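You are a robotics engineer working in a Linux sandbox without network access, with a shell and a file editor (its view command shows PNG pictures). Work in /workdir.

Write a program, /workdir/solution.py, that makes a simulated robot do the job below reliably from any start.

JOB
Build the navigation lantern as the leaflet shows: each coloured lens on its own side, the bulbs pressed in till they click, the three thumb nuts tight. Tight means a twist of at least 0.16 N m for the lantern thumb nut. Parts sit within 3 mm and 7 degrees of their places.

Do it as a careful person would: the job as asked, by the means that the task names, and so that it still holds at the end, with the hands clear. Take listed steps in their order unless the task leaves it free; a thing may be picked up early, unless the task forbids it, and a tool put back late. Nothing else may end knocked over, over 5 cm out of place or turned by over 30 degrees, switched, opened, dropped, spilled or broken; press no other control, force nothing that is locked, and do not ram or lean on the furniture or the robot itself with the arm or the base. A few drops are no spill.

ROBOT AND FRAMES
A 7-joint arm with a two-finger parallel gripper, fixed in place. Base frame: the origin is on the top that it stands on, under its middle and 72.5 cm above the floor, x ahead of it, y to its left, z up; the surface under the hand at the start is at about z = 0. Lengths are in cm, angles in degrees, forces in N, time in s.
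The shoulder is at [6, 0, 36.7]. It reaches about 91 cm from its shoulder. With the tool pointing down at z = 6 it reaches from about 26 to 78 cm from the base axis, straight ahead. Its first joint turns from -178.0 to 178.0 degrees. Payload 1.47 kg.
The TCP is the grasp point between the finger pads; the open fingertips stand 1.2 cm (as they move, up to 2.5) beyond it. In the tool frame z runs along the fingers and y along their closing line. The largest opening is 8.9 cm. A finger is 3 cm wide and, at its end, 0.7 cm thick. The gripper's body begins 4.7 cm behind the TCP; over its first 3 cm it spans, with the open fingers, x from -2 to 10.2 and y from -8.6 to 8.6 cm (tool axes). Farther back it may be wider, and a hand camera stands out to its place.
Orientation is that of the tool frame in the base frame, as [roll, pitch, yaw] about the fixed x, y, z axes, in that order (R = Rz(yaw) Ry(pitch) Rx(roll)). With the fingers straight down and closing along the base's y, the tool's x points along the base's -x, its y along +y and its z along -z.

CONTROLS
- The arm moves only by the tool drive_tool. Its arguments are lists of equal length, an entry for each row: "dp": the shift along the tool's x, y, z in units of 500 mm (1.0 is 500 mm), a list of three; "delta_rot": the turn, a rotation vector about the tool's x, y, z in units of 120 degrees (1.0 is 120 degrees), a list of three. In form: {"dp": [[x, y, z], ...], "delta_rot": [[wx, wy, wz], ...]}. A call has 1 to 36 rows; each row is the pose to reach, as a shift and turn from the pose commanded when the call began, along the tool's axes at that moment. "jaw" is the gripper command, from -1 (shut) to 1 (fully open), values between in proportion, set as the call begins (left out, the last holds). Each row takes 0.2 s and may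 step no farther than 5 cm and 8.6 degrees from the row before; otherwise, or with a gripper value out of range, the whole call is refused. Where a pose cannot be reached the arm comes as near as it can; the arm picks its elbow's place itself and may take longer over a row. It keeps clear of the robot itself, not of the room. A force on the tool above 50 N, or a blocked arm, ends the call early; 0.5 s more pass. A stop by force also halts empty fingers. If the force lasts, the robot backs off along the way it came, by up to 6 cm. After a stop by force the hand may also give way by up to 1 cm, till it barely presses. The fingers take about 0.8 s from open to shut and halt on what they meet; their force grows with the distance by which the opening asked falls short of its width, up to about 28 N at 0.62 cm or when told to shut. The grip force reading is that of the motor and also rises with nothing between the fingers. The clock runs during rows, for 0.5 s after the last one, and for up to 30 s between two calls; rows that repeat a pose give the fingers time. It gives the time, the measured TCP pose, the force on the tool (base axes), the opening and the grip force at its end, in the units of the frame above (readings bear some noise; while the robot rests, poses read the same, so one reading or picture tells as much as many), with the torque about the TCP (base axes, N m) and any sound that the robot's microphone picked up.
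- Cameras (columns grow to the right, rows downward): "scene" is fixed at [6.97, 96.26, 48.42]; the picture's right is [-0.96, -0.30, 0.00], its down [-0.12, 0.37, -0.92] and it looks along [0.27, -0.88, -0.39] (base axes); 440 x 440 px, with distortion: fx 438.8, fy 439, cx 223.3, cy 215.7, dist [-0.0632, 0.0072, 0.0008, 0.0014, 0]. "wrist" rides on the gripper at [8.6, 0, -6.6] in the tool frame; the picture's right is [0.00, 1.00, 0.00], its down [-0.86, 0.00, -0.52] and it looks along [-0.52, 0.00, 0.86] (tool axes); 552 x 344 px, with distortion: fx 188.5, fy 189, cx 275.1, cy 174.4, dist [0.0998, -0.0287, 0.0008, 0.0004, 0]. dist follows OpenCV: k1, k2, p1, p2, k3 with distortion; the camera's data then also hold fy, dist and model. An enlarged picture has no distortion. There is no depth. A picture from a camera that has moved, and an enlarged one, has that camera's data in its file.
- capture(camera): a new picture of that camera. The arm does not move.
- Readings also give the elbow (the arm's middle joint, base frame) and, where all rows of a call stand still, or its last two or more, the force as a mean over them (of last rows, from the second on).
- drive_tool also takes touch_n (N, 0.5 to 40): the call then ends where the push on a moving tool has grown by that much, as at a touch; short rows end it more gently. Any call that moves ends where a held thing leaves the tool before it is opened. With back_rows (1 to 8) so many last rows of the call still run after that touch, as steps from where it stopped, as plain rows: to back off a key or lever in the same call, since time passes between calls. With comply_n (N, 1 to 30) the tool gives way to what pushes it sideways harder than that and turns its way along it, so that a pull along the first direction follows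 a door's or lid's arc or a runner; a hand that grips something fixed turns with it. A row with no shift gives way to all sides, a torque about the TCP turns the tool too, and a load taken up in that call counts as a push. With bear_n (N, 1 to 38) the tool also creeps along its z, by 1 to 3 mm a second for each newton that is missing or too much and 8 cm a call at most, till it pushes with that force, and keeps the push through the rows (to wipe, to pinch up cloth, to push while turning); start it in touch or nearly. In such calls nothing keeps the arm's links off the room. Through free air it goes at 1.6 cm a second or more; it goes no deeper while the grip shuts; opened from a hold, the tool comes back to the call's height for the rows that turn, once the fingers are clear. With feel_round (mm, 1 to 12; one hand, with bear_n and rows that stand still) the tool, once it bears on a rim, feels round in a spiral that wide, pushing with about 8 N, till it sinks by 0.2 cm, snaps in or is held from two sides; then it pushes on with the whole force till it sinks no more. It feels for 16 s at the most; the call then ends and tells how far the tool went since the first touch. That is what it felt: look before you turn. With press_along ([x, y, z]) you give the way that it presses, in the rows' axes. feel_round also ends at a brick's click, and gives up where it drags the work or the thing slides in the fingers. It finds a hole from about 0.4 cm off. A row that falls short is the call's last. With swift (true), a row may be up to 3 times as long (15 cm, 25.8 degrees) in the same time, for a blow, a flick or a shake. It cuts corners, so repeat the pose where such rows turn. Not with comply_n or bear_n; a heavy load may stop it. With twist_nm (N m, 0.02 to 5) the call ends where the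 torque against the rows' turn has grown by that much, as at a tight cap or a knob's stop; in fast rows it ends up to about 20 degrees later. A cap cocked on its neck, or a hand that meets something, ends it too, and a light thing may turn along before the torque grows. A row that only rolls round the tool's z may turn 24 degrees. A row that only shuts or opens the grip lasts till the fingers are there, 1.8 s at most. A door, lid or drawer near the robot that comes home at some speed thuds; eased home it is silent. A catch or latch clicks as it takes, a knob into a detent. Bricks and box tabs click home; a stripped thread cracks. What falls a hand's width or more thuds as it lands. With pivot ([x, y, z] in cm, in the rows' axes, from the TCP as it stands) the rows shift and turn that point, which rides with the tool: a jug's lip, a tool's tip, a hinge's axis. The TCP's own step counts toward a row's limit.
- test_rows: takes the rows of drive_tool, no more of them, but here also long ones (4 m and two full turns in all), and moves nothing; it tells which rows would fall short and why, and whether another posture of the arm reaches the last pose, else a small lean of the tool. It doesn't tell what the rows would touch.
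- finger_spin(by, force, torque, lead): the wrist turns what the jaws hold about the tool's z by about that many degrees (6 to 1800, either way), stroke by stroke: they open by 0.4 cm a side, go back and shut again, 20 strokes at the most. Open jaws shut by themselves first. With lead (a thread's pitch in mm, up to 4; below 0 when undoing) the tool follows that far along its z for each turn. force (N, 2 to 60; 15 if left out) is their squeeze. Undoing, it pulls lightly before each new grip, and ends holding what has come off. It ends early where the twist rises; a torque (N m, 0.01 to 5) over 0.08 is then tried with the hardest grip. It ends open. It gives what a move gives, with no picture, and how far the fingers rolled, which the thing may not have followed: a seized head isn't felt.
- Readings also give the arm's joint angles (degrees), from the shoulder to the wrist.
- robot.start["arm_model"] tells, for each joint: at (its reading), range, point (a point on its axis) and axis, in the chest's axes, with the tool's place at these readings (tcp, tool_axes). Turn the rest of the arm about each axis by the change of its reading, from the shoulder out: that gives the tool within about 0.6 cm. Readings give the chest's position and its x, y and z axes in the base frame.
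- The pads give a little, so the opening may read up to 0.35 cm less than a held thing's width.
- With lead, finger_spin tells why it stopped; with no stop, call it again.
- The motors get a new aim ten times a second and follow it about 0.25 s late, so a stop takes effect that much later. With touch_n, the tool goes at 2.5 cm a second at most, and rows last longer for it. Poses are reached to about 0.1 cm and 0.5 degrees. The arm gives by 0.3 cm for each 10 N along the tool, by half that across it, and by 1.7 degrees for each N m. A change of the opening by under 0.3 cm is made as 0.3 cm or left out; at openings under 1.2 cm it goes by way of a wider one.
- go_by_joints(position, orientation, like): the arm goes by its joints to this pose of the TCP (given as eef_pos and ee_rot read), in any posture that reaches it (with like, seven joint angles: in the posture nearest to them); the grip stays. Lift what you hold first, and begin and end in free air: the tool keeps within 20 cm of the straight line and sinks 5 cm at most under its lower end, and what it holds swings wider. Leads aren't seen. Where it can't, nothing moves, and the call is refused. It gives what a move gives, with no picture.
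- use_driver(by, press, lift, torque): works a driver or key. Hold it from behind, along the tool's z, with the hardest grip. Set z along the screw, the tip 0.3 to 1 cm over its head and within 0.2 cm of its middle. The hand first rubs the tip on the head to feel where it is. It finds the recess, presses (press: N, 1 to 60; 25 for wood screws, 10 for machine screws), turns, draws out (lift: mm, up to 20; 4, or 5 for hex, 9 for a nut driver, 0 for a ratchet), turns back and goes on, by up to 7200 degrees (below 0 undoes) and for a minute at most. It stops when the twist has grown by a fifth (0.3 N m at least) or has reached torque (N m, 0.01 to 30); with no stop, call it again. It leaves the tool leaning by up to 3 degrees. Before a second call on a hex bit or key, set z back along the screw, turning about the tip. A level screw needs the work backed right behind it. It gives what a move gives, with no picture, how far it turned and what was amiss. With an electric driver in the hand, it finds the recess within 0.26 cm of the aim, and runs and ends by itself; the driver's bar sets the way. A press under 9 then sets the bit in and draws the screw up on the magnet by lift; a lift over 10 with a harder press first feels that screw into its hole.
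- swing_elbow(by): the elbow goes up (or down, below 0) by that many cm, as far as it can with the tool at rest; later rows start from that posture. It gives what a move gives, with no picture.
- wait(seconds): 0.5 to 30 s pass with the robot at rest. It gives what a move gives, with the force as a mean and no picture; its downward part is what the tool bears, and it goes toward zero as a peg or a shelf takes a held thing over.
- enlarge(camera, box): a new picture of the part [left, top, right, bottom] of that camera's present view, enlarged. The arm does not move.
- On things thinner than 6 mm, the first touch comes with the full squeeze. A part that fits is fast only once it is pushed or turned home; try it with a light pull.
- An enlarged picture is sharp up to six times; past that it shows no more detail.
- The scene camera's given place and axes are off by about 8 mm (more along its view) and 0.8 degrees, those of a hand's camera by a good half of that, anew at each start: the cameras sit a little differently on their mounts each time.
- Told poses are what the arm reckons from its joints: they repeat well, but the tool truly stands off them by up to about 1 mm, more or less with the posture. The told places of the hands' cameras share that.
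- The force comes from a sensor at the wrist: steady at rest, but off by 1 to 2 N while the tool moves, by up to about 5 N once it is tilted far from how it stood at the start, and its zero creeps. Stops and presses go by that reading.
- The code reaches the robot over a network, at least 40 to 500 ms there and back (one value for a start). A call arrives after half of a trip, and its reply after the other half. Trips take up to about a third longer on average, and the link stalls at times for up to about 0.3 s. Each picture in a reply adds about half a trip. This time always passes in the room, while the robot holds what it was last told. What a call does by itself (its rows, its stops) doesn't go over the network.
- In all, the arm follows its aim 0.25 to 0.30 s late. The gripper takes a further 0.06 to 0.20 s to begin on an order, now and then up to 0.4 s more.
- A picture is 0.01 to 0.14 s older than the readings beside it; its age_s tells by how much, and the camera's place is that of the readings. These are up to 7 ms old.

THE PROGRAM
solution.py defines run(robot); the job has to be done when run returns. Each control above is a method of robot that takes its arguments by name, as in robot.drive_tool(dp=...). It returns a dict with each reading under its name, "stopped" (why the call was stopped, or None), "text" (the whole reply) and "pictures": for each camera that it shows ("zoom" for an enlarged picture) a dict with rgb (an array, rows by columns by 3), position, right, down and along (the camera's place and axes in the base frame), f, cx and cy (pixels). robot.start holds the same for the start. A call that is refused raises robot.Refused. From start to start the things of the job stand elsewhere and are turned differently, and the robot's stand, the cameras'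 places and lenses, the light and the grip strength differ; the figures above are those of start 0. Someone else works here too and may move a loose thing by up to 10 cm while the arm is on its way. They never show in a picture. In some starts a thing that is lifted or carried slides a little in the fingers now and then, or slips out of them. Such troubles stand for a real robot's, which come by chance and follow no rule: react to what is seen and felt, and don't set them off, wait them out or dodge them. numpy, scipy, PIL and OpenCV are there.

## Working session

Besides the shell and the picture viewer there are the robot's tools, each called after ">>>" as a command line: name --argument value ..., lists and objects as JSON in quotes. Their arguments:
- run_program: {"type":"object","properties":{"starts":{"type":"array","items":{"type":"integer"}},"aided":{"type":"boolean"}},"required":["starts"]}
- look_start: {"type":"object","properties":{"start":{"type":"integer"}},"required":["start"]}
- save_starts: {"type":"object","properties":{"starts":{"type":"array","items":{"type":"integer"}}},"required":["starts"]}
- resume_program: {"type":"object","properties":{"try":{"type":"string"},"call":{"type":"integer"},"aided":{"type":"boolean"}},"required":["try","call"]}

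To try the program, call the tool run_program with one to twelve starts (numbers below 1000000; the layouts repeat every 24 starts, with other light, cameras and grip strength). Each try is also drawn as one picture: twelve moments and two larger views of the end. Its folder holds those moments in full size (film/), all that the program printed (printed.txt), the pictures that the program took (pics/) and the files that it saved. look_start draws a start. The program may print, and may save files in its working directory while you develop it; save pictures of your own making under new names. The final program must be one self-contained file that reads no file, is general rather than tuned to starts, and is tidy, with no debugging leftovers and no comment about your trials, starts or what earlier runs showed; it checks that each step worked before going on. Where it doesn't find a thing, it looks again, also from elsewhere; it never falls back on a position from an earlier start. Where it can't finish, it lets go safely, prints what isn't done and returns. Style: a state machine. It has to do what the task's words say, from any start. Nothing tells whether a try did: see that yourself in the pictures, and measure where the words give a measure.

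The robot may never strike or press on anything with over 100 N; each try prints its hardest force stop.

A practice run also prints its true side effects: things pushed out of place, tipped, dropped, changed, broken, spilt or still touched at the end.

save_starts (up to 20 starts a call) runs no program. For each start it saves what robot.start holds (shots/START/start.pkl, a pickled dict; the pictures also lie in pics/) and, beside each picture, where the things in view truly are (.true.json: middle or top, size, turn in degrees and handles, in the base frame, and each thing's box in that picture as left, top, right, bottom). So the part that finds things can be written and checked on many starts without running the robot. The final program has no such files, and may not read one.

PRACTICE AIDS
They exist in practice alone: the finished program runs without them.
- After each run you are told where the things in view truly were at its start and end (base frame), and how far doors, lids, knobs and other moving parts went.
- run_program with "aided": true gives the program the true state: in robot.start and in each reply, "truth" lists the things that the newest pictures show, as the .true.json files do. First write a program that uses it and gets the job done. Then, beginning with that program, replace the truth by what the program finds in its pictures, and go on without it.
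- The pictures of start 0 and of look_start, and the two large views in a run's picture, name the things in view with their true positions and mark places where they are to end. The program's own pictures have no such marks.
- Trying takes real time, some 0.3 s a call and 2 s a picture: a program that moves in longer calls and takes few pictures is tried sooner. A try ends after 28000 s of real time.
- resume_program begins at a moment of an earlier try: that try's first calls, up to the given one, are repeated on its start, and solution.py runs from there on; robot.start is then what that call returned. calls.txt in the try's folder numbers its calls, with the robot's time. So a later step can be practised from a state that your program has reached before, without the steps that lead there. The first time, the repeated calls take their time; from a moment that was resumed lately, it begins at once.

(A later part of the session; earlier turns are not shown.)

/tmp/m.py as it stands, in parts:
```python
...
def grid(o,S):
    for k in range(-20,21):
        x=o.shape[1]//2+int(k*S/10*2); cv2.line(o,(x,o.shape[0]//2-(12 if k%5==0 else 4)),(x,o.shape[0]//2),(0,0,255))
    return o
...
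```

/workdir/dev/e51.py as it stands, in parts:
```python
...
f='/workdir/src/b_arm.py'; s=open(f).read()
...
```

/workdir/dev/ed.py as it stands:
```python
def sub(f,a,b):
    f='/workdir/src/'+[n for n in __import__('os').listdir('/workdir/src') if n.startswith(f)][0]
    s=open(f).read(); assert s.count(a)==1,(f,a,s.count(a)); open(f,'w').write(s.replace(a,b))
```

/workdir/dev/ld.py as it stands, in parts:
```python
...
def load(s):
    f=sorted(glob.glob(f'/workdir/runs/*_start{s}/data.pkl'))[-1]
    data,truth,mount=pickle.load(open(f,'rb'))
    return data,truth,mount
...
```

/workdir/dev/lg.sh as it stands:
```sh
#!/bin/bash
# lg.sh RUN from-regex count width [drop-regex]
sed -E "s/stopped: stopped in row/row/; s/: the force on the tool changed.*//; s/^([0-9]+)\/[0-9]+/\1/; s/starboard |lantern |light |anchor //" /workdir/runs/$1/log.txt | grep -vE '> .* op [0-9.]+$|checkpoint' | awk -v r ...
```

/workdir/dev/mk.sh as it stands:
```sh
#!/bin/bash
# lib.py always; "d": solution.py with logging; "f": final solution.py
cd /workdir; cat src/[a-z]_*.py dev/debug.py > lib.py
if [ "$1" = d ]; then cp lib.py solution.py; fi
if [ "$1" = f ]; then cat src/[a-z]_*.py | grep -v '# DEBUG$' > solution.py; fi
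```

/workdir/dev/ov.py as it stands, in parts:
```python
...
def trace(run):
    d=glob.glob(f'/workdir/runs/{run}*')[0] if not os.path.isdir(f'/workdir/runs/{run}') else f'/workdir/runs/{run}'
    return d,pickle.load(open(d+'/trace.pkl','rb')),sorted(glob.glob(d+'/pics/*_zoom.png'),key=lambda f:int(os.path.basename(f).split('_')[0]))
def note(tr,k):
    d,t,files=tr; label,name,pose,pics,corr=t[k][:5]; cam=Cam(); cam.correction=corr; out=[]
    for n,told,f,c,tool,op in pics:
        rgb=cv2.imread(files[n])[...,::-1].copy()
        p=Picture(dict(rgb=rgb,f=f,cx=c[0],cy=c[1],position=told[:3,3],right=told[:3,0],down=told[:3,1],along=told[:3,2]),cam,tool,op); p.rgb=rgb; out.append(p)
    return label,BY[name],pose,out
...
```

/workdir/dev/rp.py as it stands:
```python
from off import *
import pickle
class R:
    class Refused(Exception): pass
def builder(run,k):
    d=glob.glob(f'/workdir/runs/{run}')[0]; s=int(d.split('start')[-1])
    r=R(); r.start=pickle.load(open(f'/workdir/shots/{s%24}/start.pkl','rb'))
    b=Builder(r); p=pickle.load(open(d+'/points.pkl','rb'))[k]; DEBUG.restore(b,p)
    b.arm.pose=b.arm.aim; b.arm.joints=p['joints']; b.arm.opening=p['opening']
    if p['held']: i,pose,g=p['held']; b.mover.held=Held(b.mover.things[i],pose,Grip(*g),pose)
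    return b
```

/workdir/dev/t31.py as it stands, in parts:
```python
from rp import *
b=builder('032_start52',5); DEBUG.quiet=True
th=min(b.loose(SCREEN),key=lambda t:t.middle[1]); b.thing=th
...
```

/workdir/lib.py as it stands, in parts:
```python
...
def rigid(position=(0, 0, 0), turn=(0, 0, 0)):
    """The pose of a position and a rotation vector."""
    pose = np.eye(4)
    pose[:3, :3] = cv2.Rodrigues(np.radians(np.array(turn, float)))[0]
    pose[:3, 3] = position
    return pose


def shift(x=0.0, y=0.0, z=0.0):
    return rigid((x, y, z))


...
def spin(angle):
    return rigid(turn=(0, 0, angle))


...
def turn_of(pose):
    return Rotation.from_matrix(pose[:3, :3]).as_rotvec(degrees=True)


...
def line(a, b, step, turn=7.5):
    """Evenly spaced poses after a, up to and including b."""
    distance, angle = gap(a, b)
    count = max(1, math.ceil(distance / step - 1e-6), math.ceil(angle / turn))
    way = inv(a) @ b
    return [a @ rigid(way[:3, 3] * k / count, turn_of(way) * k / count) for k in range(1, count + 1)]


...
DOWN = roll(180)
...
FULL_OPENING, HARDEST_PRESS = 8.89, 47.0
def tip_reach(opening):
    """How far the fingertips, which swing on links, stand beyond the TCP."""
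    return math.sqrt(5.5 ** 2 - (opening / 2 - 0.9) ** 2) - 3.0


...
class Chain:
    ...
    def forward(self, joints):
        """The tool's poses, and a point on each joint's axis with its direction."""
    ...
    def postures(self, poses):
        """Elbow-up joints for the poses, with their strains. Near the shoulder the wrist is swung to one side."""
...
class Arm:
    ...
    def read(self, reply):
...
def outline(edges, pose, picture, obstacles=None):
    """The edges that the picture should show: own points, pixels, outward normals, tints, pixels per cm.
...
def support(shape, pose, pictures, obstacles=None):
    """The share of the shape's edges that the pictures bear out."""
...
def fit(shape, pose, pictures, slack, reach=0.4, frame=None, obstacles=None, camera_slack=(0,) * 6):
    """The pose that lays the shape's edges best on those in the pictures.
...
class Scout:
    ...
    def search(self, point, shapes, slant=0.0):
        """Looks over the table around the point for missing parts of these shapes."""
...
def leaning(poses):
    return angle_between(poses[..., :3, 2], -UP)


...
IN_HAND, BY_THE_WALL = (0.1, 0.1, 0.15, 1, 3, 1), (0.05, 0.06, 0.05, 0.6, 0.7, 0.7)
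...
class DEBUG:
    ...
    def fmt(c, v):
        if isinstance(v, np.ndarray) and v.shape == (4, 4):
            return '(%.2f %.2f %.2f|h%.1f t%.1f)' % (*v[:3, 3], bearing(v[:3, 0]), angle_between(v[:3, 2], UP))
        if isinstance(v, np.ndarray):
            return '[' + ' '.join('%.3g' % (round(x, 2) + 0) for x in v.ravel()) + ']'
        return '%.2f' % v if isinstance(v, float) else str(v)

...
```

View /workdir/pics/v.png

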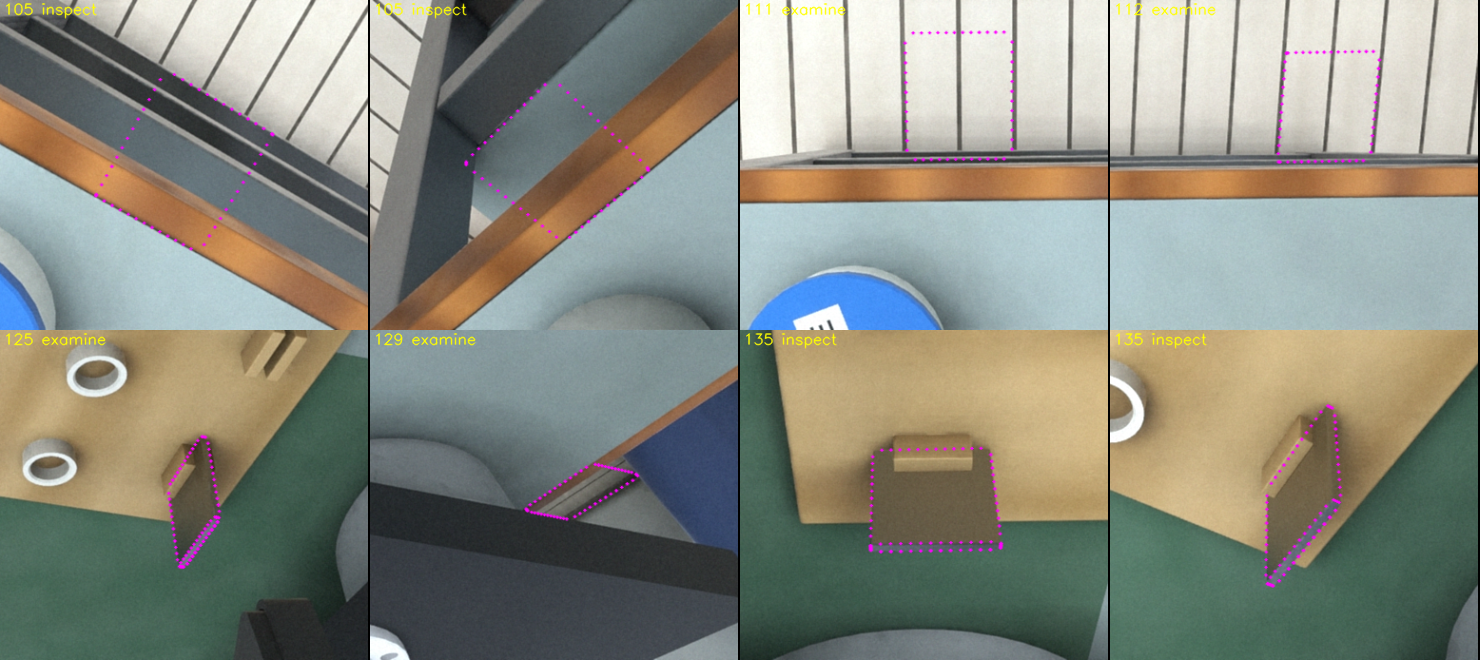

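```bash
cd /workdir; grep -nE "passed its|blocked" runs/036_start80/log.txt | cut -c1-130; for n in $(grep -nE "passed its|blocked" runs/036_start80/log.txt | cut -d: -f1 | head -3); do sed -n "$((n-5)),$((n+1))p" runs/036_start80/log.txt | cut -c1-130; echo; done; dev/lg.sh 036_start74 'RUN_DOWN' 14 120 'swing True True'; grep -h "could not follow" -B14 runs/036_start72/log.txt | cut -c1-190
```

```text
1864:3545/5388    > [67.9 -38.1 18.7] F [-0.5 0.5 0] op 3.27 stopped: the force on the tool passed its limit at 50 N (the stops so
1879:3565/5411    > [65 -38.1 16.2] F [0.5 0.5 -0.8] op 3.27 stopped: the force on the tool passed its limit at 71 N (the stops so
1881:3566/5412    > [64.5 -38.2 15.6] F [-3.2 3 -1] op 3.27 stopped: stopped in row 2: the force on the tool passed its  stops so 
3526/5374 #970 examine light screen (36.02 -12.43 1.52|h164.6 t101.7) 0.38
3526/5376 #971 examine light screen (29.68 -16.30 1.06|h101.0 t97.5) 0.37
3526/5378 #972 examine light screen (67.27 -35.74 0.10|h140.2 t85.3) 0.73
3526/5379 #973 examine light screen (37.93 -9.12 1.34|h-25.7 t41.5) 0.49
3540/5384 swing True True 80 off 0 [-27 40 0 67 -4 63 19]
3545/5388    > [67.9 -38.1 18.7] F [-0.5 0.5 0] op 3.27 stopped: the force on the tool passed its limit at 50 N (the stops so far:
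3545/5388 swing True True 57 off 1 [-40 75 0 26 20 82 77]

3555/5402 #975 inspect light screen (23.63 1.74 0.67|h122.1 t68.5) 0.18 [0 0.18]
3558/5405    > [28.4 -2.02 25.9] F [0 -0.5 0.2] op 3.27 stops so far: 1, the hardest at 50 N
3562/5407    > [68.7 -36 25.9] F [0 -0.1 0.1] op 3.27 stops so far: 1, the hardest at 50 N
3562/5407 swing True True 134 off 1 [-33 68 1 23 9 86 -78]
3563/5409    > [69.7 -36.5 16.3] F [0 -0.2 0.4] op 3.27 stops so far: 1, the hardest at 50 N
3565/5411    > [65 -38.1 16.2] F [0.5 0.5 -0.8] op 3.27 stopped: the force on the tool passed its limit at 71 N (the stops so far:
3565/5411 swing True True 57 off 13 [-49 53 -1 79 64 58 -121]

3562/5407    > [68.7 -36 25.9] F [0 -0.1 0.1] op 3.27 stops so far: 1, the hardest at 50 N
3562/5407 swing True True 134 off 1 [-33 68 1 23 9 86 -78]
3563/5409    > [69.7 -36.5 16.3] F [0 -0.2 0.4] op 3.27 stops so far: 1, the hardest at 50 N
3565/5411    > [65 -38.1 16.2] F [0.5 0.5 -0.8] op 3.27 stopped: the force on the tool passed its limit at 71 N (the stops so far:
3565/5411 swing True True 57 off 13 [-49 53 -1 79 64 58 -121]
3566/5412    > [64.5 -38.2 15.6] F [-3.2 3 -1] op 3.27 stopped: stopped in row 2: the force on the tool passed its  stops so far: 
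3568/5414    > [64 -37.6 29.7] F [0.4 0.8 0.1] op 3.27 stops so far: 3, the hardest at 71 N

921 == RUN_DOWN 16
926 #207 inspect thumb nut (32.31 12.11 13.94|h-43.6 t1.5) 0.89 [0 0.89]
926 collar 0.20
929 #208 last look thumb nut (32.34 12.08 13.94|h-0.0 t0.0) 0.90 [0 -0.02 0]
993    > [32.4 12 16.6] F [-0.2 0.5 0.1] op 3.63 fingers rolled: 1000.0 strokes: 7
993 screwed 1000.00 False [32.4 12 16.6]
1042    > [32.4 12.1 16.4] F [0.1 0.8 0.1] op 3.56 fingers rolled: 662.0 strokes: 5
1042 screwed 662.00 False [32.4 12.1 16.4]
1043 == RUN_DOWN 16
1047 #209 inspect thumb nut (32.42 12.05 13.55|h-0.1 t1.6) 0.89 [0 0.89]
1047 collar 0.25
1051 #210 inspect thumb nut (32.70 2.10 13.93|h47.5 t0.7) 0.89 [0 0.89]
1051 collar 0.24
1054 #211 last look thumb nut (32.67 2.10 13.93|h-0.0 t0.0) 0.93 [-0.05 -0.01 0]
447/883 swing True False 30 off 30 [-83 -48 57 177 57 60 9]
449/884    > [20.4 -10.2 13.9] F [-0.1 0.3 0.5] op 1.29 out of reach, approached as far as the arm can: row 1 (row 1: the arm would meet the robot's body; short by 3.1 cm and 0.0 degrees)
449/885    > [20.3 -10.2 16.6] F [-0.5 0.2 0.6] op 1.29 out of reach, approached as far as the arm can: row 1 (row 1: the arm would meet the robot's body; short by 1.7 cm and 0.0 degrees)
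454/888 unwound [-35 -34 0 139 -1 45 1]
454/889 refused [-83 -48 57 177 57 60 9] it found no way there; nothing moved
456/891 refused [-83 -48 57 177 57 60 9] it found no way there; nothing moved
457/892 refused [-83 -48 57 177 57 60 9] it found no way there; nothing moved
457/893 refused [-77 -47 50 173 50 58 8] it found no way there; nothing moved
459/894 refused [-77 -47 50 173 50 58 8] it found no way there; nothing moved
459/894 swing True False 57 off 11 [-83 -48 57 177 57 60 9]
461/895 travel [-59 -36 26 180 33 45 25] [-83 -48 57 177 57 60 9]
461/896 refused [-83 -48 57 177 57 60 9] it found no way there; nothing moved
461/896 swing True False 31 off 31 [-83 -48 57 177 57 60 9]
462/897    > [20.4 -10.2 13.5] F [-0.3 0.2 0.5] op 1.29 out of reach, approached as far as the arm can: row 1 (row 1: the arm would meet the robot's body; short by 2.7 cm and 0.0 degrees)
462/897 SETBACK the arm could not follow its way
```

```bash
cd /workdir; ls runs/036_start74/film | head -20; python3 -c "
import cv2,numpy as np,glob
a=cv2.imread('start0/pics/000_scene.png'); f=sorted(glob.glob('runs/036_start74/film/*'))
b=cv2.imread(f[-1]); c=cv2.imread(f[5]); r=lambda i:cv2.resize(i,(i.shape[1]*440//i.shape[0],440))
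cv2.imwrite('pics/v.png',np.hstack([r(a),r(b),r(c)]))"; grep -hE "refused" runs/036*/log.txt | grep -oE "\[.*\]" | sort | uniq -c | sort -rn | awk '{$1="";printf "%s;",$0}' | cut -c1-2200
```

```text
00_0s.png
01_51s.png
02_89s.png
03_150s.png
04_212s.png
05_336s.png
06_465s.png
07_676s.png
08_795s.png
09_993s.png
10_1203s.png
11_1448s.png
 [-83 -49 57 177 57 60 9]; [-83 -48 57 177 57 60 9]; [-83 -48 57 177 57 60 8]; [-74 -49 58 177 57 60 6]; [-65 -40 0 157 -11 80 149]; [-65 -40 0 156 -11 80 149]; [-67 -39 0 156 -12 80 147]; [-97 -41 65 173 58 45 1]; [-95 -52 70 170 58 68 -9]; [-95 -42 64 171 56 56 -1]; [-90 -43 65 172 58 77 1]; [-80 -40 0 157 -2 53 11]; [-79 -39 69 170 58 44 6]; [-77 -47 50 173 50 58 8]; [-75 -40 67 171 59 44 6]; [-145 -41 55 175 59 51 35]; [-130 -43 65 170 58 68 1]; [-76 -45 0 172 0 73 -1]; [-76 -45 0 172 -1 73 -1]; [-60 -43 0 169 5 68 -20]; [-58 -47 66 172 58 61 -8]; [-54 -58 76 172 51 83 -37]; [117 32 0 82 -22 61 82]; [108 51 0 77 -39 37 77]; [108 48 3 78 -37 42 79]; [-87 -48 63 170 50 67 -11]; [-78 -41 58 171 51 75 -1]; [-77 -47 50 172 50 58 7]; [-77 -43 45 174 47 59 10]; [-75 -45 50 176 49 60 5]; [-71 -44 47 175 45 59 3]; [-71 -38 61 169 51 44 0]; [-69 -47 51 172 50 58 5]; [-36 -42 29 174 21 60 -13]; [-28 -40 23 173 13 60 -18]; [76 -11 0 154 0 37 1]; [42 47 0 98 32 80 -157]; [113 37 0 77 -16 64 79]; [112 39 0 74 -12 65 78]; [-88 2 1 174 13 -46 0]; [-78 -38 0 155 -2 53 10]; [-71 -42 0 163 0 66 -1]; [-69 -38 59 170 51 45 6]; [-68 -44 0 170 2 70 -11]; [-68 -41 0 160 0 63 -1]; [-67 -40 0 159 0 62 -1]; [-66 30 0 129 27 68 -167]; [-63 -43 0 169 4 69 -16]; [-62 -43 0 169 4 69 -18]; [-60 7 0 161 0 -35 0]; [-51 -56 -27 170 -20 82 19]; [-49 47 0 90 -38 88 149]; [-39 -43 56 173 36 72 -24]; [-39 -41 50 169 40 60 -14]; [-37 16 0 169 3 -53 0]; [-36 4 -1 119 15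 94 19]; [-35 18 0 130 16 69 13]; [-35 -49 60 169 38 79 -31]; [-34 -11 -7 143 -40 34 38]; [-30 -38 41 168 30 59 -16]; [-29 20 1 172 10 -63 3]; [-25 -44 51 168 32 77 -28]; [-25 -36 37 168 26 59 -18]; [-21 -42 47 168 29 76 -26]; [-17 22 0 133 -10 54 -8]; [-140 -39 48 174 52 51 33]; [-125 -42 60 170 54 67 3];
```

View /workdir/pics/v.png

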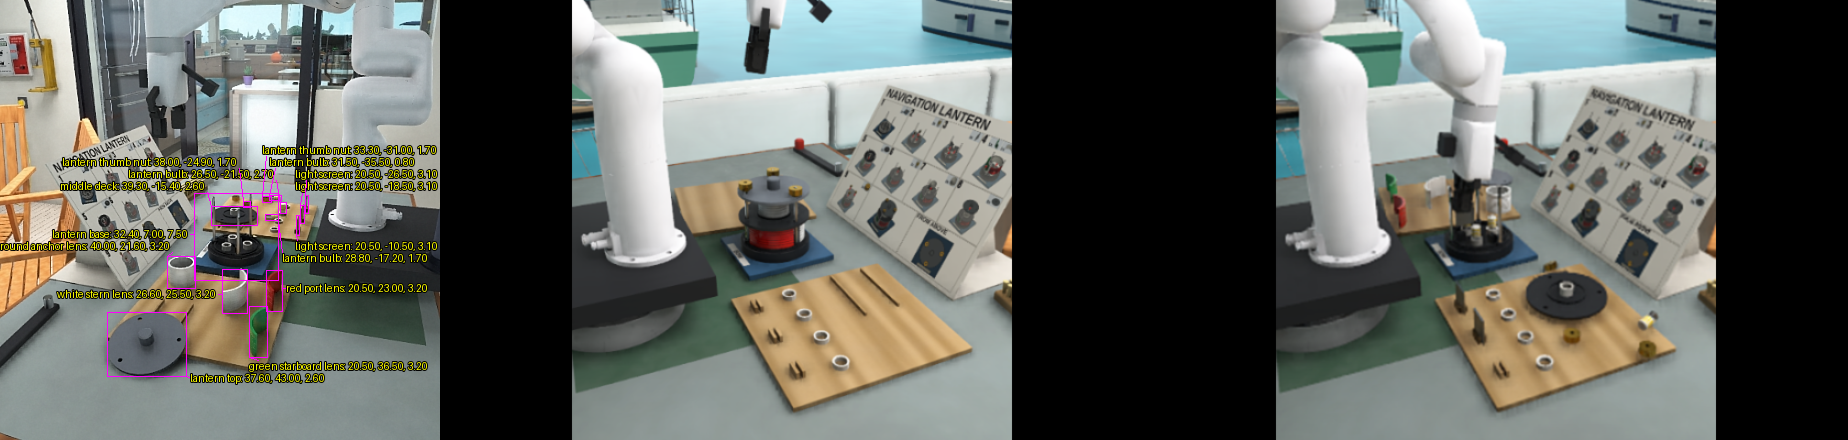

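```bash
cd /workdir/dev; cat > t32.py <<'E'
from rp import *
import re,glob
import matplotlib; matplotlib.use('Agg'); import matplotlib.pyplot as P
b=builder('032_start52',0); c=b.arm.chain
ok,no=[],[]
for f in glob.glob('/workdir/runs/03[2-6]*/log.txt'):
    for l in open(f):
        m=re.search(r'swing True True \d+ off (\d+) \[(.*)\]',l)
        if m and int(m[1])<4: ok.append([float(x) for x in m[2].split()])
        m=re.search(r'refused \[(.*)\]',l)
        if m: no.append([float(x) for x in m[1].split()])
fig,ax=P.subplots(1,3,figsize=(15,5))
for J,col in ((ok,'g'),(no,'r')):
    J=np.array(J); T,p,_=c.forward(J); e=p[:,3]
    ax[0].plot(e[:,0],e[:,1],col+'.',ms=3); ax[1].plot(J[:,0],J[:,1],col+'.',ms=3); ax[2].plot(J[:,2],J[:,1],col+'.',ms=3)
ax[0].set_title('elbow xy'); ax[1].set_title('j1 j2'); ax[2].set_title('j3 j2')
for a in ax:a.grid()
P.tight_layout(); P.savefig('/workdir/pics/v.png',dpi=80)
E
OMP_NUM_THREADS=1 python3 t32.py
```

```text
Traceback (most recent call last):
  File "/workdir/dev/t32.py", line 3, in <module>
    import matplotlib; matplotlib.use('Agg'); import matplotlib.pyplot as P
    ^^^^^^^^^^^^^^^^^
ModuleNotFoundError: No module named 'matplotlib'
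```

View /workdir/pics/v.png

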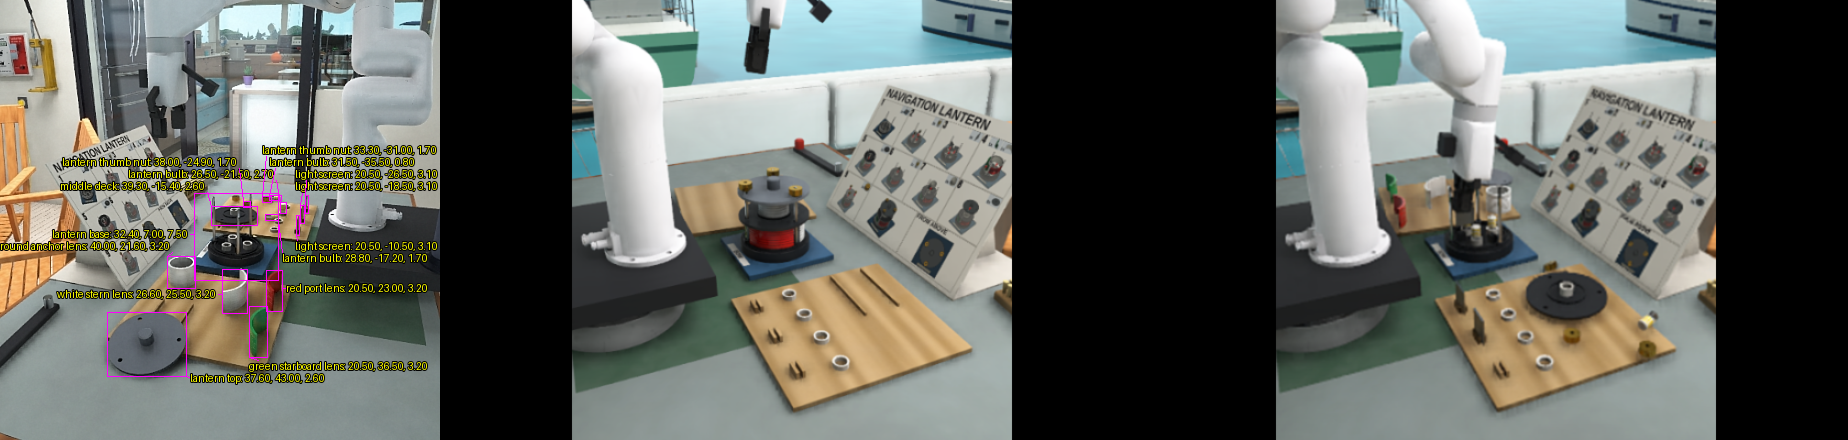

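```bash
cd /workdir/dev; python3 - <<'E'
s=open('t32.py').read()
s=s.replace("import matplotlib; matplotlib.use('Agg'); import matplotlib.pyplot as P\n","")
s=s[:s.index('fig,ax')]+'''
im=np.full((500,1000,3),255,np.uint8)
for k in range(-30,41,10):
    cv2.line(im,(220+6*k,0),(220+6*k,499),(220,)*3); cv2.line(im,(0,250-6*k),(499,250-6*k),(220,)*3); cv2.putText(im,str(k),(220+6*k,490),0,.4,(0,0,0)); cv2.putText(im,str(k),(2,250-6*k),0,.4,(0,0,0))
for k in range(-150,151,30):
    cv2.line(im,(750+int(1.6*k),0),(750+int(1.6*k),499),(220,)*3); cv2.putText(im,str(k),(750+int(1.6*k),490),0,.35,(0,0,0)); cv2.line(im,(500,250-3*k),(999,250-3*k),(220,)*3); cv2.putText(im,str(k),(502,250-3*k),0,.35,(0,0,0))
for J,col in ((ok,(0,160,0)),(no,(0,0,255))):
    J=np.array(J); T,p,_=c.forward(J)
    for e,j in zip(p[:,3],J):
        cv2.circle(im,(int(220+6*e[0]),int(250-6*e[1])),2,col,-1); cv2.circle(im,(int(750+1.6*j[0]),int(250-3*j[1])),2,col,-1)
cv2.imwrite('/workdir/pics/v.png',im)
'''
open('t32.py','w').write(s)
E
OMP_NUM_THREADS=1 python3 t32.py
```

```text
(no output)
```

View /workdir/pics/v.png

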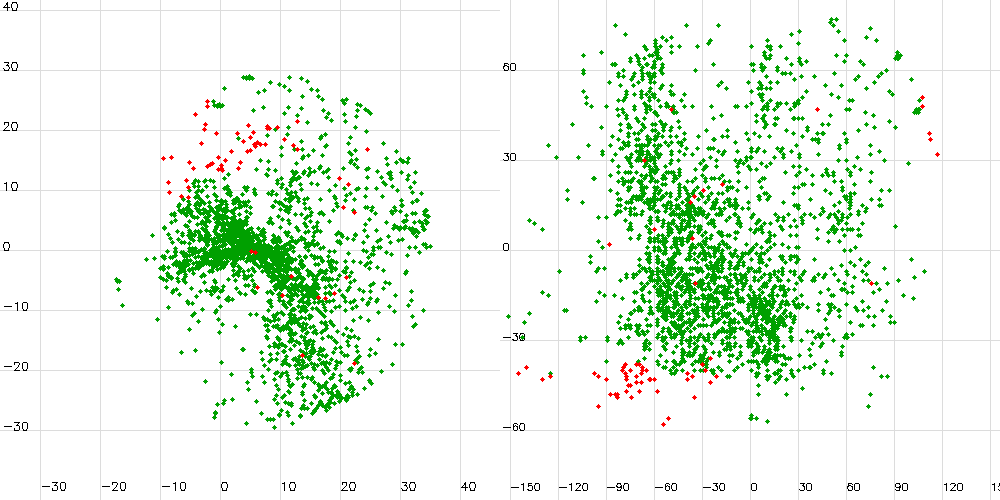

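```bash
cd /workdir/dev; cat > e55.py <<'E'
from ed import sub
sub('b_','''        strain += abs(joints) @ [0, 0, 1, 0, 1, 0, 1] / 400
''','''        strain += abs(joints) @ [0, 0, 1, 0, 1, 0, 1] / 400
        strain += np.clip(17 - norm(points[:, 3] - ELBOW_KEEP_OUT, axis=1), 0, 5)
''')
sub('b_','''FULL_OPENING, HARDEST_PRESS = 8.89, 47.0
''','''FULL_OPENING, HARDEST_PRESS = 8.89, 47.0
ELBOW_KEEP_OUT = np.array([-6, 24, 60])  # the robot will not take its elbow near this point
''')
E
python3 e55.py; ./mk.sh; cat > t33.py <<'E'
from rp import *
b=builder('036_start74',-1); c=b.arm.chain
for z in (8,12,16.6,21):
  for r in (16,18,19,20,21,22,23):
    P=np.array([shift(6+r,0,z)@spin(h)@DOWN for h in (0,90,180)])
    j,s=c.postures(P); print(z,r,s.round(1),j[2].round().astype(int).tolist(),end=' | ' if r not in(19,23) else '\n')
E
OMP_NUM_THREADS=1 python3 t33.py; grep -E "truly|nut" ../runs/029_start2[46]/printed.txt | head -2 | cut -c1-100
```

```text
8 16 [inf inf inf] [0, -13, 0, 189, 0, 3, -180] | 8 18 [inf inf inf] [0, -9, 0, 186, 0, 3, -180] | 8 19 [4.1 4.2 4.4] [-50, -10, 74, 178, 65, 10, 139]
8 20 [3.2 3.2 3.4] [-61, -10, 83, 176, 65, 11, 138] | 8 21 [2.2 2.2 2.5] [-69, -11, 91, 174, 65, 13, 137] | 8 22 [1.3 1.3 1.5] [-76, -13, 97, 173, 65, 14, 136] | 8 23 [0.5 0.5 0.8] [-82, -14, 101, 171, 65, 15, 136]
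12 16 [inf inf inf] [0, -44, 0, 191, 0, 32, 180] | 12 18 [inf inf inf] [0, -33, 0, 187, 0, 26, 180] | 12 19 [inf inf inf] [0, -29, 0, 185, 0, 24, 180]
12 20 [4.  4.  4.2] [42, -40, -67, 178, -65, 41, -141] | 12 21 [2.9 2.9 3.2] [46, -39, -70, 176, -65, 40, -139] | 12 22 [1.9 1.9 2.1] [51, -38, -72, 174, -65, 40, -138] | 12 23 [0.9 0.9 1.1] [55, -37, -75, 172, -65, 40, -138]
16.6 16 [inf inf inf] [0, -65, 0, 189, 0, 57, 180] | 16.6 18 [inf inf inf] [0, -53, 0, 185, 0, 48, 180] | 16.6 19 [inf inf inf] [0, -48, 0, 183, 0, 44, 180]
16.6 20 [inf inf inf] [0, -43, 0, 181, 0, 42, 180] | 16.6 21 [inf inf inf] [0, -39, 0, 180, 0, 40, 180] | 16.6 22 [3.3 3.6 inf] [0, -35, 0, 178, 0, 38, 180] | 16.6 23 [2.4 2.6 inf] [0, -32, 0, 176, 0, 36, 180]
21 16 [inf inf inf] [0, -73, 0, 183, 0, 69, 180] | 21 18 [inf inf inf] [0, -62, 0, 180, 0, 62, 180] | 21 19 [5.1 5.3 inf] [0, -58, 0, 179, 0, 59, 180]
21 20 [4.  4.3 inf] [0, -53, 0, 177, 0, 56, 180] | 21 21 [3.  3.2 inf] [0, -49, 0, 176, 0, 54, 180] | 21 22 [1.9 2.1 inf] [0, -45, 0, 174, 0, 51, 180] | 21 23 [0.8 1.1 inf] [0, -42, 0, 172, 0, 50, 180]
The lantern is built and its three nuts are tight.
```

```bash
cd /workdir/dev; cat > e56.py <<'E'
from ed import sub
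sub('b_','for side in (65, -65) if','for side in (30, -30, 65, -65) if')
sub('b_','[-6, -15, -6, -2, -6, -6, -4]','[-6, -15, -6, -0.5, -6, -6, -4]')
sub('b_','[20, 22, 20, 8, 20, 20, 25]','[20, 22, 20, 9, 20, 20, 25]')
E
python3 e56.py; ./mk.sh; sed -i 's/for z in (8,12,16.6,21)/for z in (12,16.6,21)/' t33.py; OMP_NUM_THREADS=1 python3 t33.py; python3 - <<'E'
import json,glob,math
for s in range(24):
    T=json.load(open(glob.glob(f'/workdir/shots/{s}/pics/*scene*.true.json')[0])); T=T if isinstance(T,list) else T['things']
    for t in T:
        if 'base' in t['name']:
            c=t.get('centre') or t.get('middle'); print(s,round(math.hypot(c[0]-6,c[1]),1),end='; ')
E
```

```text
12 16 [inf inf inf] [0, -44, 0, 191, 0, 32, 180] | 12 18 [inf inf inf] [0, -33, 0, 187, 0, 26, 180] | 12 19 [4.4 4.5 4.7] [38, -42, -65, 180, -65, 42, -142]
12 20 [3.3 3.4 3.6] [42, -40, -67, 178, -65, 41, -141] | 12 21 [2.4 2.4 2.7] [46, -39, -70, 176, -65, 40, -139] | 12 22 [1.5 1.5 1.8] [51, -38, -72, 174, -65, 40, -138] | 12 23 [0.6 0.6 0.9] [55, -37, -75, 172, -65, 40, -138]
16.6 16 [inf inf inf] [0, -65, 0, 189, 0, 57, 180] | 16.6 18 [inf inf inf] [0, -53, 0, 185, 0, 48, 180] | 16.6 19 [inf inf inf] [0, -48, 0, 183, 0, 44, 180]
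16.6 20 [4.5 4.6 5.4] [19, -46, -30, 180, -30, 46, -161] | 16.6 21 [3.4 3.5 4.3] [21, -42, -31, 178, -30, 44, -161] | 16.6 22 [2.4 2.5 3.3] [23, -39, -32, 176, -30, 42, -160] | 16.6 23 [1.6 1.7 2.5] [25, -36, -34, 175, -30, 40, -160]
21 16 [inf inf inf] [0, -73, 0, 183, 0, 69, 180] | 21 18 [inf inf inf] [0, -62, 0, 180, 0, 62, 180] | 21 19 [4.4 4.7 inf] [0, -58, 0, 179, 0, 59, 180]
21 20 [3.4 3.5 4.2] [25, -58, -31, 176, -30, 62, -158] | 21 21 [2.4 2.6 3.3] [26, -55, -32, 174, -30, 59, -158] | 21 22 [1.5 1.6 2.3] [27, -51, -33, 173, -30, 57, -158] | 21 23 [0.5 0.8 inf] [0, -42, 0, 172, 0, 50, 180]
0 27.3; 1 40.9; 2 25.6; 3 25.8; 4 30.0; 5 38.2; 6 43.6; 7 35.4; 8 40.2; 9 35.9; 10 39.9; 11 42.2; 12 33.9; 13 27.6; 14 33.9; 15 29.2; 16 27.6; 17 51.2; 18 41.0; 19 41.9; 20 34.3; 21 29.5; 22 37.4; 23 42.4; 
```

```bash
cd /workdir; for r in 73 83; do grep -m1 "met something" -B9 -A12 runs/036_start$r/log.txt | grep -vE "swing True True|checkpoint|== " | sed -E "s/stopped: stopped in row/row/; s/: the force on the tool changed.*//; s/^([0-9]+)\/[0-9]+/\1/" | cut -c1-140; echo; done; grep -m1 "not sit right" -B12 -A8 runs/036_start78/log.txt | grep -vE "swing True True|checkpoint|== " | sed -E "s/stopped: stopped in row/row/; s/: the force on the tool changed.*//; s/^([0-9]+)\/[0-9]+/\1/" | cut -c1-140
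```

```text
709 lower to -0.15 with 3 at 0.45 [0.1 0.8 -0.2]
710 #164 in hand red port lens (39.07 -24.44 4.67|h63.5 t0.0) 0.81 0.83 0 [0.06 -0.04 -0.01] [0.56 0.66 0.82]
710 #165 sight sockets (38.87 -24.50 -0.01|h7.3 t0.0) 0.01 [0 -0.11 0] [0 0 -0.02]
712 lower to 1.30 with 4 at 1.38 [0 0.6 -0.7]
712 #166 in hand red port lens (38.70 -24.38 4.78|h63.6 t0.1) 0.81 0.82 0 [0.06 -0.04 -0.01] [0.63 0.72 0.67]
712 #167 sight sockets (38.61 -24.51 -0.01|h7.3 t0.0) 0.03 [-0.26 -0.13 0] [0 0 -0.04]
714    > [39.7 -19.2 9.74] F [-0.3 0.7 0.1] op 0.64 row 1
714 lower to 1.00 with 4 at 1.25 [-0.3 0.7 0.1]
714 SETBACK the red port lens met something over its seat
717 #168 in hand red port lens (38.59 -24.45 9.13|h63.6 t0.3) 0.81 0.81 0 [0.05 -0.05 0] [0.3 0.52 0.81]
720 #169 in hand red port lens (38.82 -24.41 16.59|h64.1 t0.4) 0.80 0.80 0 [0.04 -0.03 0.01] [0.03 0.54 0.31]
720 #170 sight sockets (38.85 -24.36 -0.01|h7.4 t0.0) 0.33 [-0.01 0.03 0] [0 0 0.06]
727 lower to 1.30 with 4 at 1.29 [-0.1 0.5 -0.4]
727 #171 in hand red port lens (38.90 -24.52 4.67|h63.2 t0.4) 0.81 0.83 0 [0.05 -0.04 0] [0.4 0.66 0.63]
727 #172 sight sockets (38.77 -24.36 -0.01|h7.3 t0.0) 0.05 [-0.1 0.03 0] [0 0 0]
729    > [39.9 -19.4 9.66] F [0 0.6 -0.2] op 0.64 row 1
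729 lower to 1.00 with 4 at 1.13 [0 0.6 -0.2]

659 #181 in hand red port lens (29.09 -35.40 16.60|h-126.5 t0.5) 0.72 0.72 0 [0 -0.03 0.01] [-0.19 -0.25 0.35]
659 #182 sight sockets (29.21 -35.29 0.01|h177.6 t0.0) 0.46 [0.06 0.01 0] [0 0 -0.01]
666 lower to 1.30 with 4 at 1.31 [0.7 0.2 1.6]
666 #183 in hand red port lens (29.17 -35.36 4.70|h-126.3 t0.7) 0.79 0.81 0 [0.03 -0.05 0] [0.4 0.56 0.72]
666 #184 sight sockets (29.21 -35.27 0.01|h177.6 t0.0) 0.12 [0.06 0.04 0] [0 0 -0.03]
668    > [26.8 -40 9.79] F [-0.3 0.3 0.9] op 0.65 row 1
668 lower to 1.00 with 4 at 1.25 [-0.3 0.3 0.9]
668 SETBACK the red port lens met something over its seat
670 #185 in hand red port lens (29.18 -35.18 9.18|h-126.1 t0.7) 0.75 0.76 0 [0.03 -0.03 0.01] [0.08 0.29 0.42]
674 #186 in hand red port lens (29.25 -35.29 16.55|h-125.9 t0.4) 0.71 0.71 0 [0 -0.02 0.01] [-0.16 -0.25 0.26]
674 #187 sight sockets (29.22 -35.28 0.01|h177.6 t0.0) 0.46 [0.07 0.02 0] [0 0 0.01]
680 lower to 1.30 with 4 at 1.28 [0.1 0.3 0.8]
680 #188 in hand red port lens (29.20 -35.38 4.68|h-127.9 t0.6) 0.79 0.81 0 [0.03 -0.05 0] [0.44 0.56 0.69]
680 #189 sight sockets (29.22 -35.26 0.01|h177.6 t0.0) 0.12 [0.07 0.05 0] [0 0 -0.03]
682    > [26.7 -40 9.78] F [0 0.5 0.7] op 0.65 row 1
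682 lower to 1.00 with 4 at 1.24 [0 0.5 0.7]

679 lower to 1.10 with 4 at 1.06 [0.3 -0.7 -0.7]
679 #153 in hand round anchor lens (36.11 -31.16 9.51|h-18.1 t0.2) 0.78 0.78 0 [0.11 0 0.03] [-0.08 0.2 0.01]
679 #154 sight middle deck (36.04 -31.12 7.94|h86.8 t0.0) 0.61 [-0.18 0.23 0] [0 0 0]
681 lower to 0.80 with 4 at 0.77 [0.4 -0.7 -0.7]
682    > [36.4 -31.5 13.1] F [0.7 -0.5 0] op 5.60 row 2
682 lower to -0.15 with 3 at 0.02 [0.7 -0.5 0]
683 lower to -0.15 with 7 at 0.02 [-0.6 0.5 3.9]
686 #155 check round anchor lens (36.09 -31.11 8.49|h-18.4 t0.1) 0.94 [-0.12 0.24 0.05] 0.28
691 #156 inspect round anchor lens (36.08 -31.14 8.48|h-18.2 t0.2) 0.98 [0 0.93 0.98]
691 SETBACK the round anchor lens does not sit right
697 #157 inspect round anchor lens (36.05 -31.17 8.45|h-12.7 t0.2) 0.96 [0.17 0.96]
```

```bash
cd /workdir; f() { sed -E "s/stopped: stopped in row/row/; s/: the force on the tool changed.*//; s/^([0-9]+)\/[0-9]+/\1/; s/ (red port|green starboard|white stern) lens//" ; }; awk '/^682\//{f=1} f' runs/036_start83/log.txt | grep -E "lower|SETB|heard|check|closed|inspect" | f | awk '{if($2=="lower")printf "%s@%s ",$4,$8; else print "\n" substr($0,1,110)}' | head -24; echo; echo 73; awk '/^69[0-9]\//{f=1} f' runs/036_start73/log.txt | grep -E "lower|SETB|heard|check|closed|inspect" | f | awk '{if($2=="lower")printf "%s@%s ",$4,$8; else print "\n" substr($0,1,110)}' | head -12; echo; for r in runs/03[26]_*; do awk '/closed/{n=""} /in hand .*lens/{if($0!~/round/)n=1} /lower to 1.30 with 4/&&n{c++} END{printf "%d ",c}' $r/log.txt; done; grep -n "_LENS = \|def arc_lens\|def lens" -A12 src/c_shapes.py | head -40;  OMP_NUM_THREADS=1 python3 dev/ov.py 036_start83 181 183 184 188
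```

```text
1.00@1.24 -0.15@1.23 1.30@1.20 1.00@1.05 -0.15@0.73 1.30@1.24 1.00@1.22 -0.15@1.21 1.30@1.27 1.00@1.25 -0.15@1.25 1.30@1.28 1.00@1.21 -0.15@1.19 1.30@1.26 1.00@1.25 -0.15@1.24 1.30@1.27 1.00@1.20 -0.15@1.18 -0.30@0.68 
729 checkpoint 13

735 #216 inspect (32.07 -19.36 0.94|h77.3 t0.4) 0.77 [0.77 0.77]

745 closed 0.65 0.64 lean 0.10

751    > [34.1 -18.5 22.2] F [0.1 0.4 0.3] op 0.00 stopped: the held thing left the tool; the commanded pose i

756 SETBACK the is not in the fingers

756 checkpoint 14

759 checkpoint 15

770 #224 inspect bulb (26.40 -55.40 0.18|h86.2 t10.7) 0.11 [0 0.11]

777 #225 inspect bulb (26.38 -60.15 4.53|h90.4 t161.2) 0.16 [0 0.16]

783 #226 inspect bulb (26.27 -49.59 1.51|h78.4 t22.1) 0.14 [0 0.14]

789 #227 inspect (37.25 -27.27 5.63|h-14.5 t89.5) 0.79 [0.79 0.79]

807 closed 4.49 7.00 lean 1.28

73
1.00@1.00 -0.15@0.85 1.30@1.27 1.00@0.98 -0.15@0.80 1.30@1.27 1.00@1.08 -0.15@0.88 1.30@1.30 1.00@0.98 -0.15@0.45 1.30@1.38 1.00@1.25 
714 SETBACK the met something over its seat

714 checkpoint 13
1.30@1.29 1.00@1.13 -0.15@1.12 1.30@1.37 1.00@1.24 -0.15@1.24 1.30@1.30 1.00@1.09 -0.15@1.08 -0.30@0.40 
755 checkpoint 14

761 #183 inspect (28.90 -10.23 0.89|h78.6 t0.6) 0.74 [0.74 0.74]

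772 closed 0.64 0.64 lean 0.37
1.30@1.24 1.00@1.04 -0.15@0.01 -0.15@0.01 
791 #190 check (38.92 -24.35 3.26|h62.8 t0.9) 0.88 [0.05 0.04 -0.13] 0.18

4 0 0 0 3 4 4 4 3 3 3 15 3 16 3 0 3 3 3 0 0 27 4 3 242:RED_LENS = sector_lens('red port lens', 47.25, RED, Paint((0.7, -0.2, 3), (3, 0.7, 5), 3, 3.3))
243:GREEN_LENS = sector_lens('green starboard lens', 47.25, GREEN, Paint((-3, 0.35, 3.8), (-0.48, 2, 6), 3, 3.3))
244:WHITE_LENS = sector_lens('white stern lens', 58.5, ANY, WHITE_PAINT,
245-                         [ring_face(5.2, 5.6, z, WHITE, face, 57.5) for z, face in ((0, -1), (4.5, 1))])
246-DECK = disc('middle deck', DARK, [tube(2.9, 3.15, 0.8, 0.9), tube(0.8, 1.13, 0.9, 1.9)],
247-            [ring_face(0.775, 1.125, 1.9, WHITE)], Paint((-0.12, -0.15, 3.5), (0.05, 0.03, 4.55), 7, 2),
248-            across(1.3, 2.2, 0.6))
249:ROUND_LENS = Shape(
250-    'round anchor lens', [tube(2.38, 2.8, 0, 4.5)],
251-    [ring_face(2.38, 2.8, 4.5, WHITE), ring_face(2.38, 2.8, 0, WHITE, -1), rim(2.8, 0, ANY, -1),
252-     flank(2.8, spread(0.9, 3.6, 0.3), ANY)], WHITE_PAINT, [pitch(90), pitch(13)], across(3.4, 5.6, 1.0),
253-    [roll(180)], round_=True)
254-TOP = disc('lantern top', ANY, [tube(0, 1.2, 0.9, 2.5)], [rim(1.17, 2.47, ANY), flank(1.2, (1.0, 1.5, 2.0), ANY)],
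255-           Paint((-0.13, -0.16, 4.5), (0.01, -0.025, 5.2), 7, 2), across(1.6, 2.4, 0.7))
256-COLLAR = Shape('collar', [tube(0.33, 0.73, 0, 0.4)], [ring_face(0.42, 0.72, 0, ANY, -1)], None)
257-NUT = Shape(
258-    'thumb nut', [COLLAR.cloud, tube(0.33, 1.2, 0.4, 1.5)],
259-    [rim(1.16, 1.5, BRASS), rim(1.16, 0.4, BRASS, -1), flank(1.18, spread(0.55, 1.35, 0.2), BRASS),
260-     rim(0.32, 1.5, ANY, 1, -1, True), COLLAR.edges],
261-    Paint((0.08, 0.55, 3.5), (0.6, 2, 5.1), 1.3, 1.8), [pitch(a) for a in (90, 25, 50, 135, 180)],
```

View /workdir/pics/v.png

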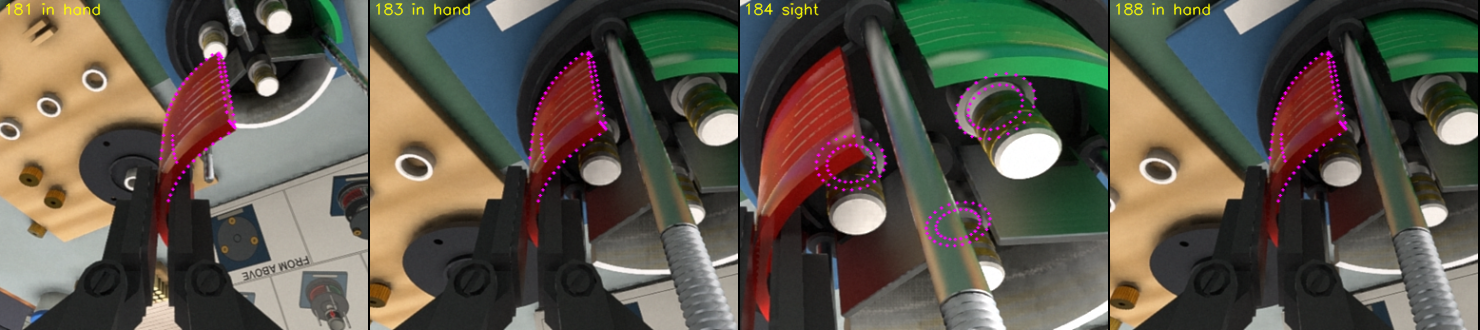

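```bash
cd /workdir/dev; grep -n "def sector_lens" -A16 ../src/c_shapes.py; grep -E "red port" ../runs/036_start83/log.txt | sed -n '2,7p' | cut -c1-140; cat > t34.py <<'E'
from ov import *
import sys
tr=trace('036_start83'); ims=[]
ks=[k for k,t in enumerate(tr[1]) if t[0]=='in hand' and 'red' in t[1]][:3]
for k in ks:
    _,shape,pose,pics=note(tr,k); p=pics[0]; tool=p.tool
    pads=tool@shift(z=tip_reach(0.64)-0.7); own=inv(pads)@pose
    print(k,'lean',leaning(tool).round(),'own',DEBUG.fmt(own))
    for z in (0,0.35,0.7):
      row=[]
      for lean in (-8,-4,0,4,8):
        q=fit(shape,pads@rigid((0,0,z),(0,lean,0))@own,pics,IN_HAND,0.2,pads); d=inv(pads)@q@inv(own)
        row.append('%.2f(%.2f %.2f %.1f)'%(support(shape,q,pics),d[0,3],d[2,3],turn_of(d)[1]))
      print(z,*row)
    for q in (pose,pads@shift(z=0.68)@own):
        im=p.rgb.copy()
        for x,y in outline(shape.edges,q,p).pixels: cv2.circle(im,(int(round(x*8)),int(round(y*8))),8,(0,255,255),-1,cv2.LINE_AA,3)
        h,w=im.shape[:2]; ims.append(im[:,w//2-h//3:w//2+h//4])
cv2.imwrite('/workdir/pics/v.png',cv2.resize(np.hstack(ims),None,fx=1.3,fy=1.3)[...,::-1])
E
OMP_NUM_THREADS=1 python3 t34.py
```

```text
145:def sector_lens(name, half, tint, paint, markings=()):
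146-    """A curved lens. Its ribbed outside and its ends mirror the room, so only the other edges keep their tint."""
147-    edges = list(markings) + [flank(5.6, spread(0.5, 4.0, 0.5), ANY, half)]
148-    edges += [rim(r, z, colour, face, side, half=half - 1) for r, side, colour in ((5.2, -1, tint), (5.6, 1, ANY))
149-              for z, face in ((0, -1), (4.5, 1))]
150-    for end in (-half, half):
151-        outward, along = polar(1, end), polar(1, end + math.copysign(90, end))
152-        edges += [straight(polar(5.2, end, z), polar(5.6, end, z), face * UP, along, colour, marking, count)
153-                  for z, face in ((0, -1), (4.5, 1)) for colour, marking, count in ((tint, False, 3), (ANY, True, 6))]
154-        edges += [straight(polar(r, end), polar(r, end, 4.5), side * outward, along, ANY)
155-                  for r, side in ((5.2, -1), (5.6, 1))]
156-        edges.append(straight(polar(5.6, end), polar(5.6, end, 4.5), along + 0.3 * outward, outward, ANY, True))
157-    grips = [Grip(polar(5.28, angle, 3.9), polar(1, angle), 0.64, 0.9, abs(angle) / 25)
158-             for angle in range(-40, 41, 10) if abs(angle) < half - 15]
159-    corner = polar(5.6, half, 3.2)
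160-    if 2 * corner[1] < FULL_OPENING - 0.5:
161-        grips.append(Grip(corner * [1, 0, 1], polar(1, 90), 2 * corner[1], 1.0, 3.0))
642/1384 #178 inspect red port lens (15.83 -15.73 0.92|h-0.5 t0.2) 0.80 [0.57 0.8]
649/1393 #179 last look red port lens (15.84 -15.64 0.89|h-0.6 t0.1) 0.74 [0 0.09 -0.01]
654/1400 #180 in hand red port lens (15.53 -15.23 5.96|h-5.4 t5.0) 0.37 0.67 46 [0.33 0.11 -0.49] [-0.6 -4.79 4.85]
659/1413 #181 in hand red port lens (29.09 -35.40 16.60|h-126.5 t0.5) 0.72 0.72 0 [0 -0.03 0.01] [-0.19 -0.25 0.35]
666/1432 #183 in hand red port lens (29.17 -35.36 4.70|h-126.3 t0.7) 0.79 0.81 0 [0.03 -0.05 0] [0.4 0.56 0.72]
668/1439 SETBACK the red port lens met something over its seat
180 lean 10.0 own (0.78 5.50 3.16|h-85.2 t174.7)
0 0.56(-0.01 -0.01 -0.5) 0.56(-0.01 0.02 -0.4) 0.56(-0.02 0.04 -0.1) 0.56(-0.02 0.07 0.1) 0.56(-0.03 0.10 0.3)
0.35 0.39(0.14 0.48 -10.2) 0.57(-0.09 0.24 0.4) 0.57(-0.10 0.27 0.6) 0.57(-0.11 0.30 0.7) 0.57(-0.12 0.33 0.9)
0.7 0.38(0.13 0.82 -11.2) 0.39(0.05 0.79 -8.5) 0.58(-0.17 0.48 1.2) 0.58(-0.19 0.54 1.6) 0.59(-0.21 0.59 1.8)
181 lean 5.0 own (0.73 5.49 3.15|h-84.8 t174.9)
0 0.53(0.00 -0.04 -0.7) 0.53(-0.00 -0.02 -0.4) 0.53(-0.01 0.01 -0.2) 0.53(-0.01 0.04 0.1) 0.53(-0.02 0.07 0.3)
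0.35 0.42(0.21 0.49 -9.8) 0.53(-0.08 0.22 0.4) 0.54(-0.09 0.26 0.7) 0.53(-0.10 0.30 1.0) 0.54(-0.11 0.32 1.1)
0.7 0.38(0.16 0.83 -11.3) 0.39(0.08 0.79 -8.2) 0.54(-0.16 0.47 1.5) 0.55(-0.19 0.55 1.8) 0.56(-0.21 0.62 2.2)
183 lean 5.0 own (0.77 5.43 3.19|h-84.5 t174.2)
0 0.58(0.04 -0.05 -1.3) 0.60(0.01 0.00 0.0) 0.60(0.00 0.02 0.2) 0.60(-0.01 0.05 0.3) 0.60(-0.01 0.07 0.5)
0.35 0.41(0.15 0.49 -9.9) 0.60(-0.06 0.22 0.8) 0.61(-0.08 0.26 1.0) 0.61(-0.09 0.30 1.2) 0.60(-0.10 0.34 1.4)
0.7 0.42(0.07 0.76 -10.3) 0.41(0.04 0.79 -9.1) 0.61(-0.15 0.46 1.7) 0.62(-0.17 0.50 1.8) 0.57(0.05 0.72 7.6)
```

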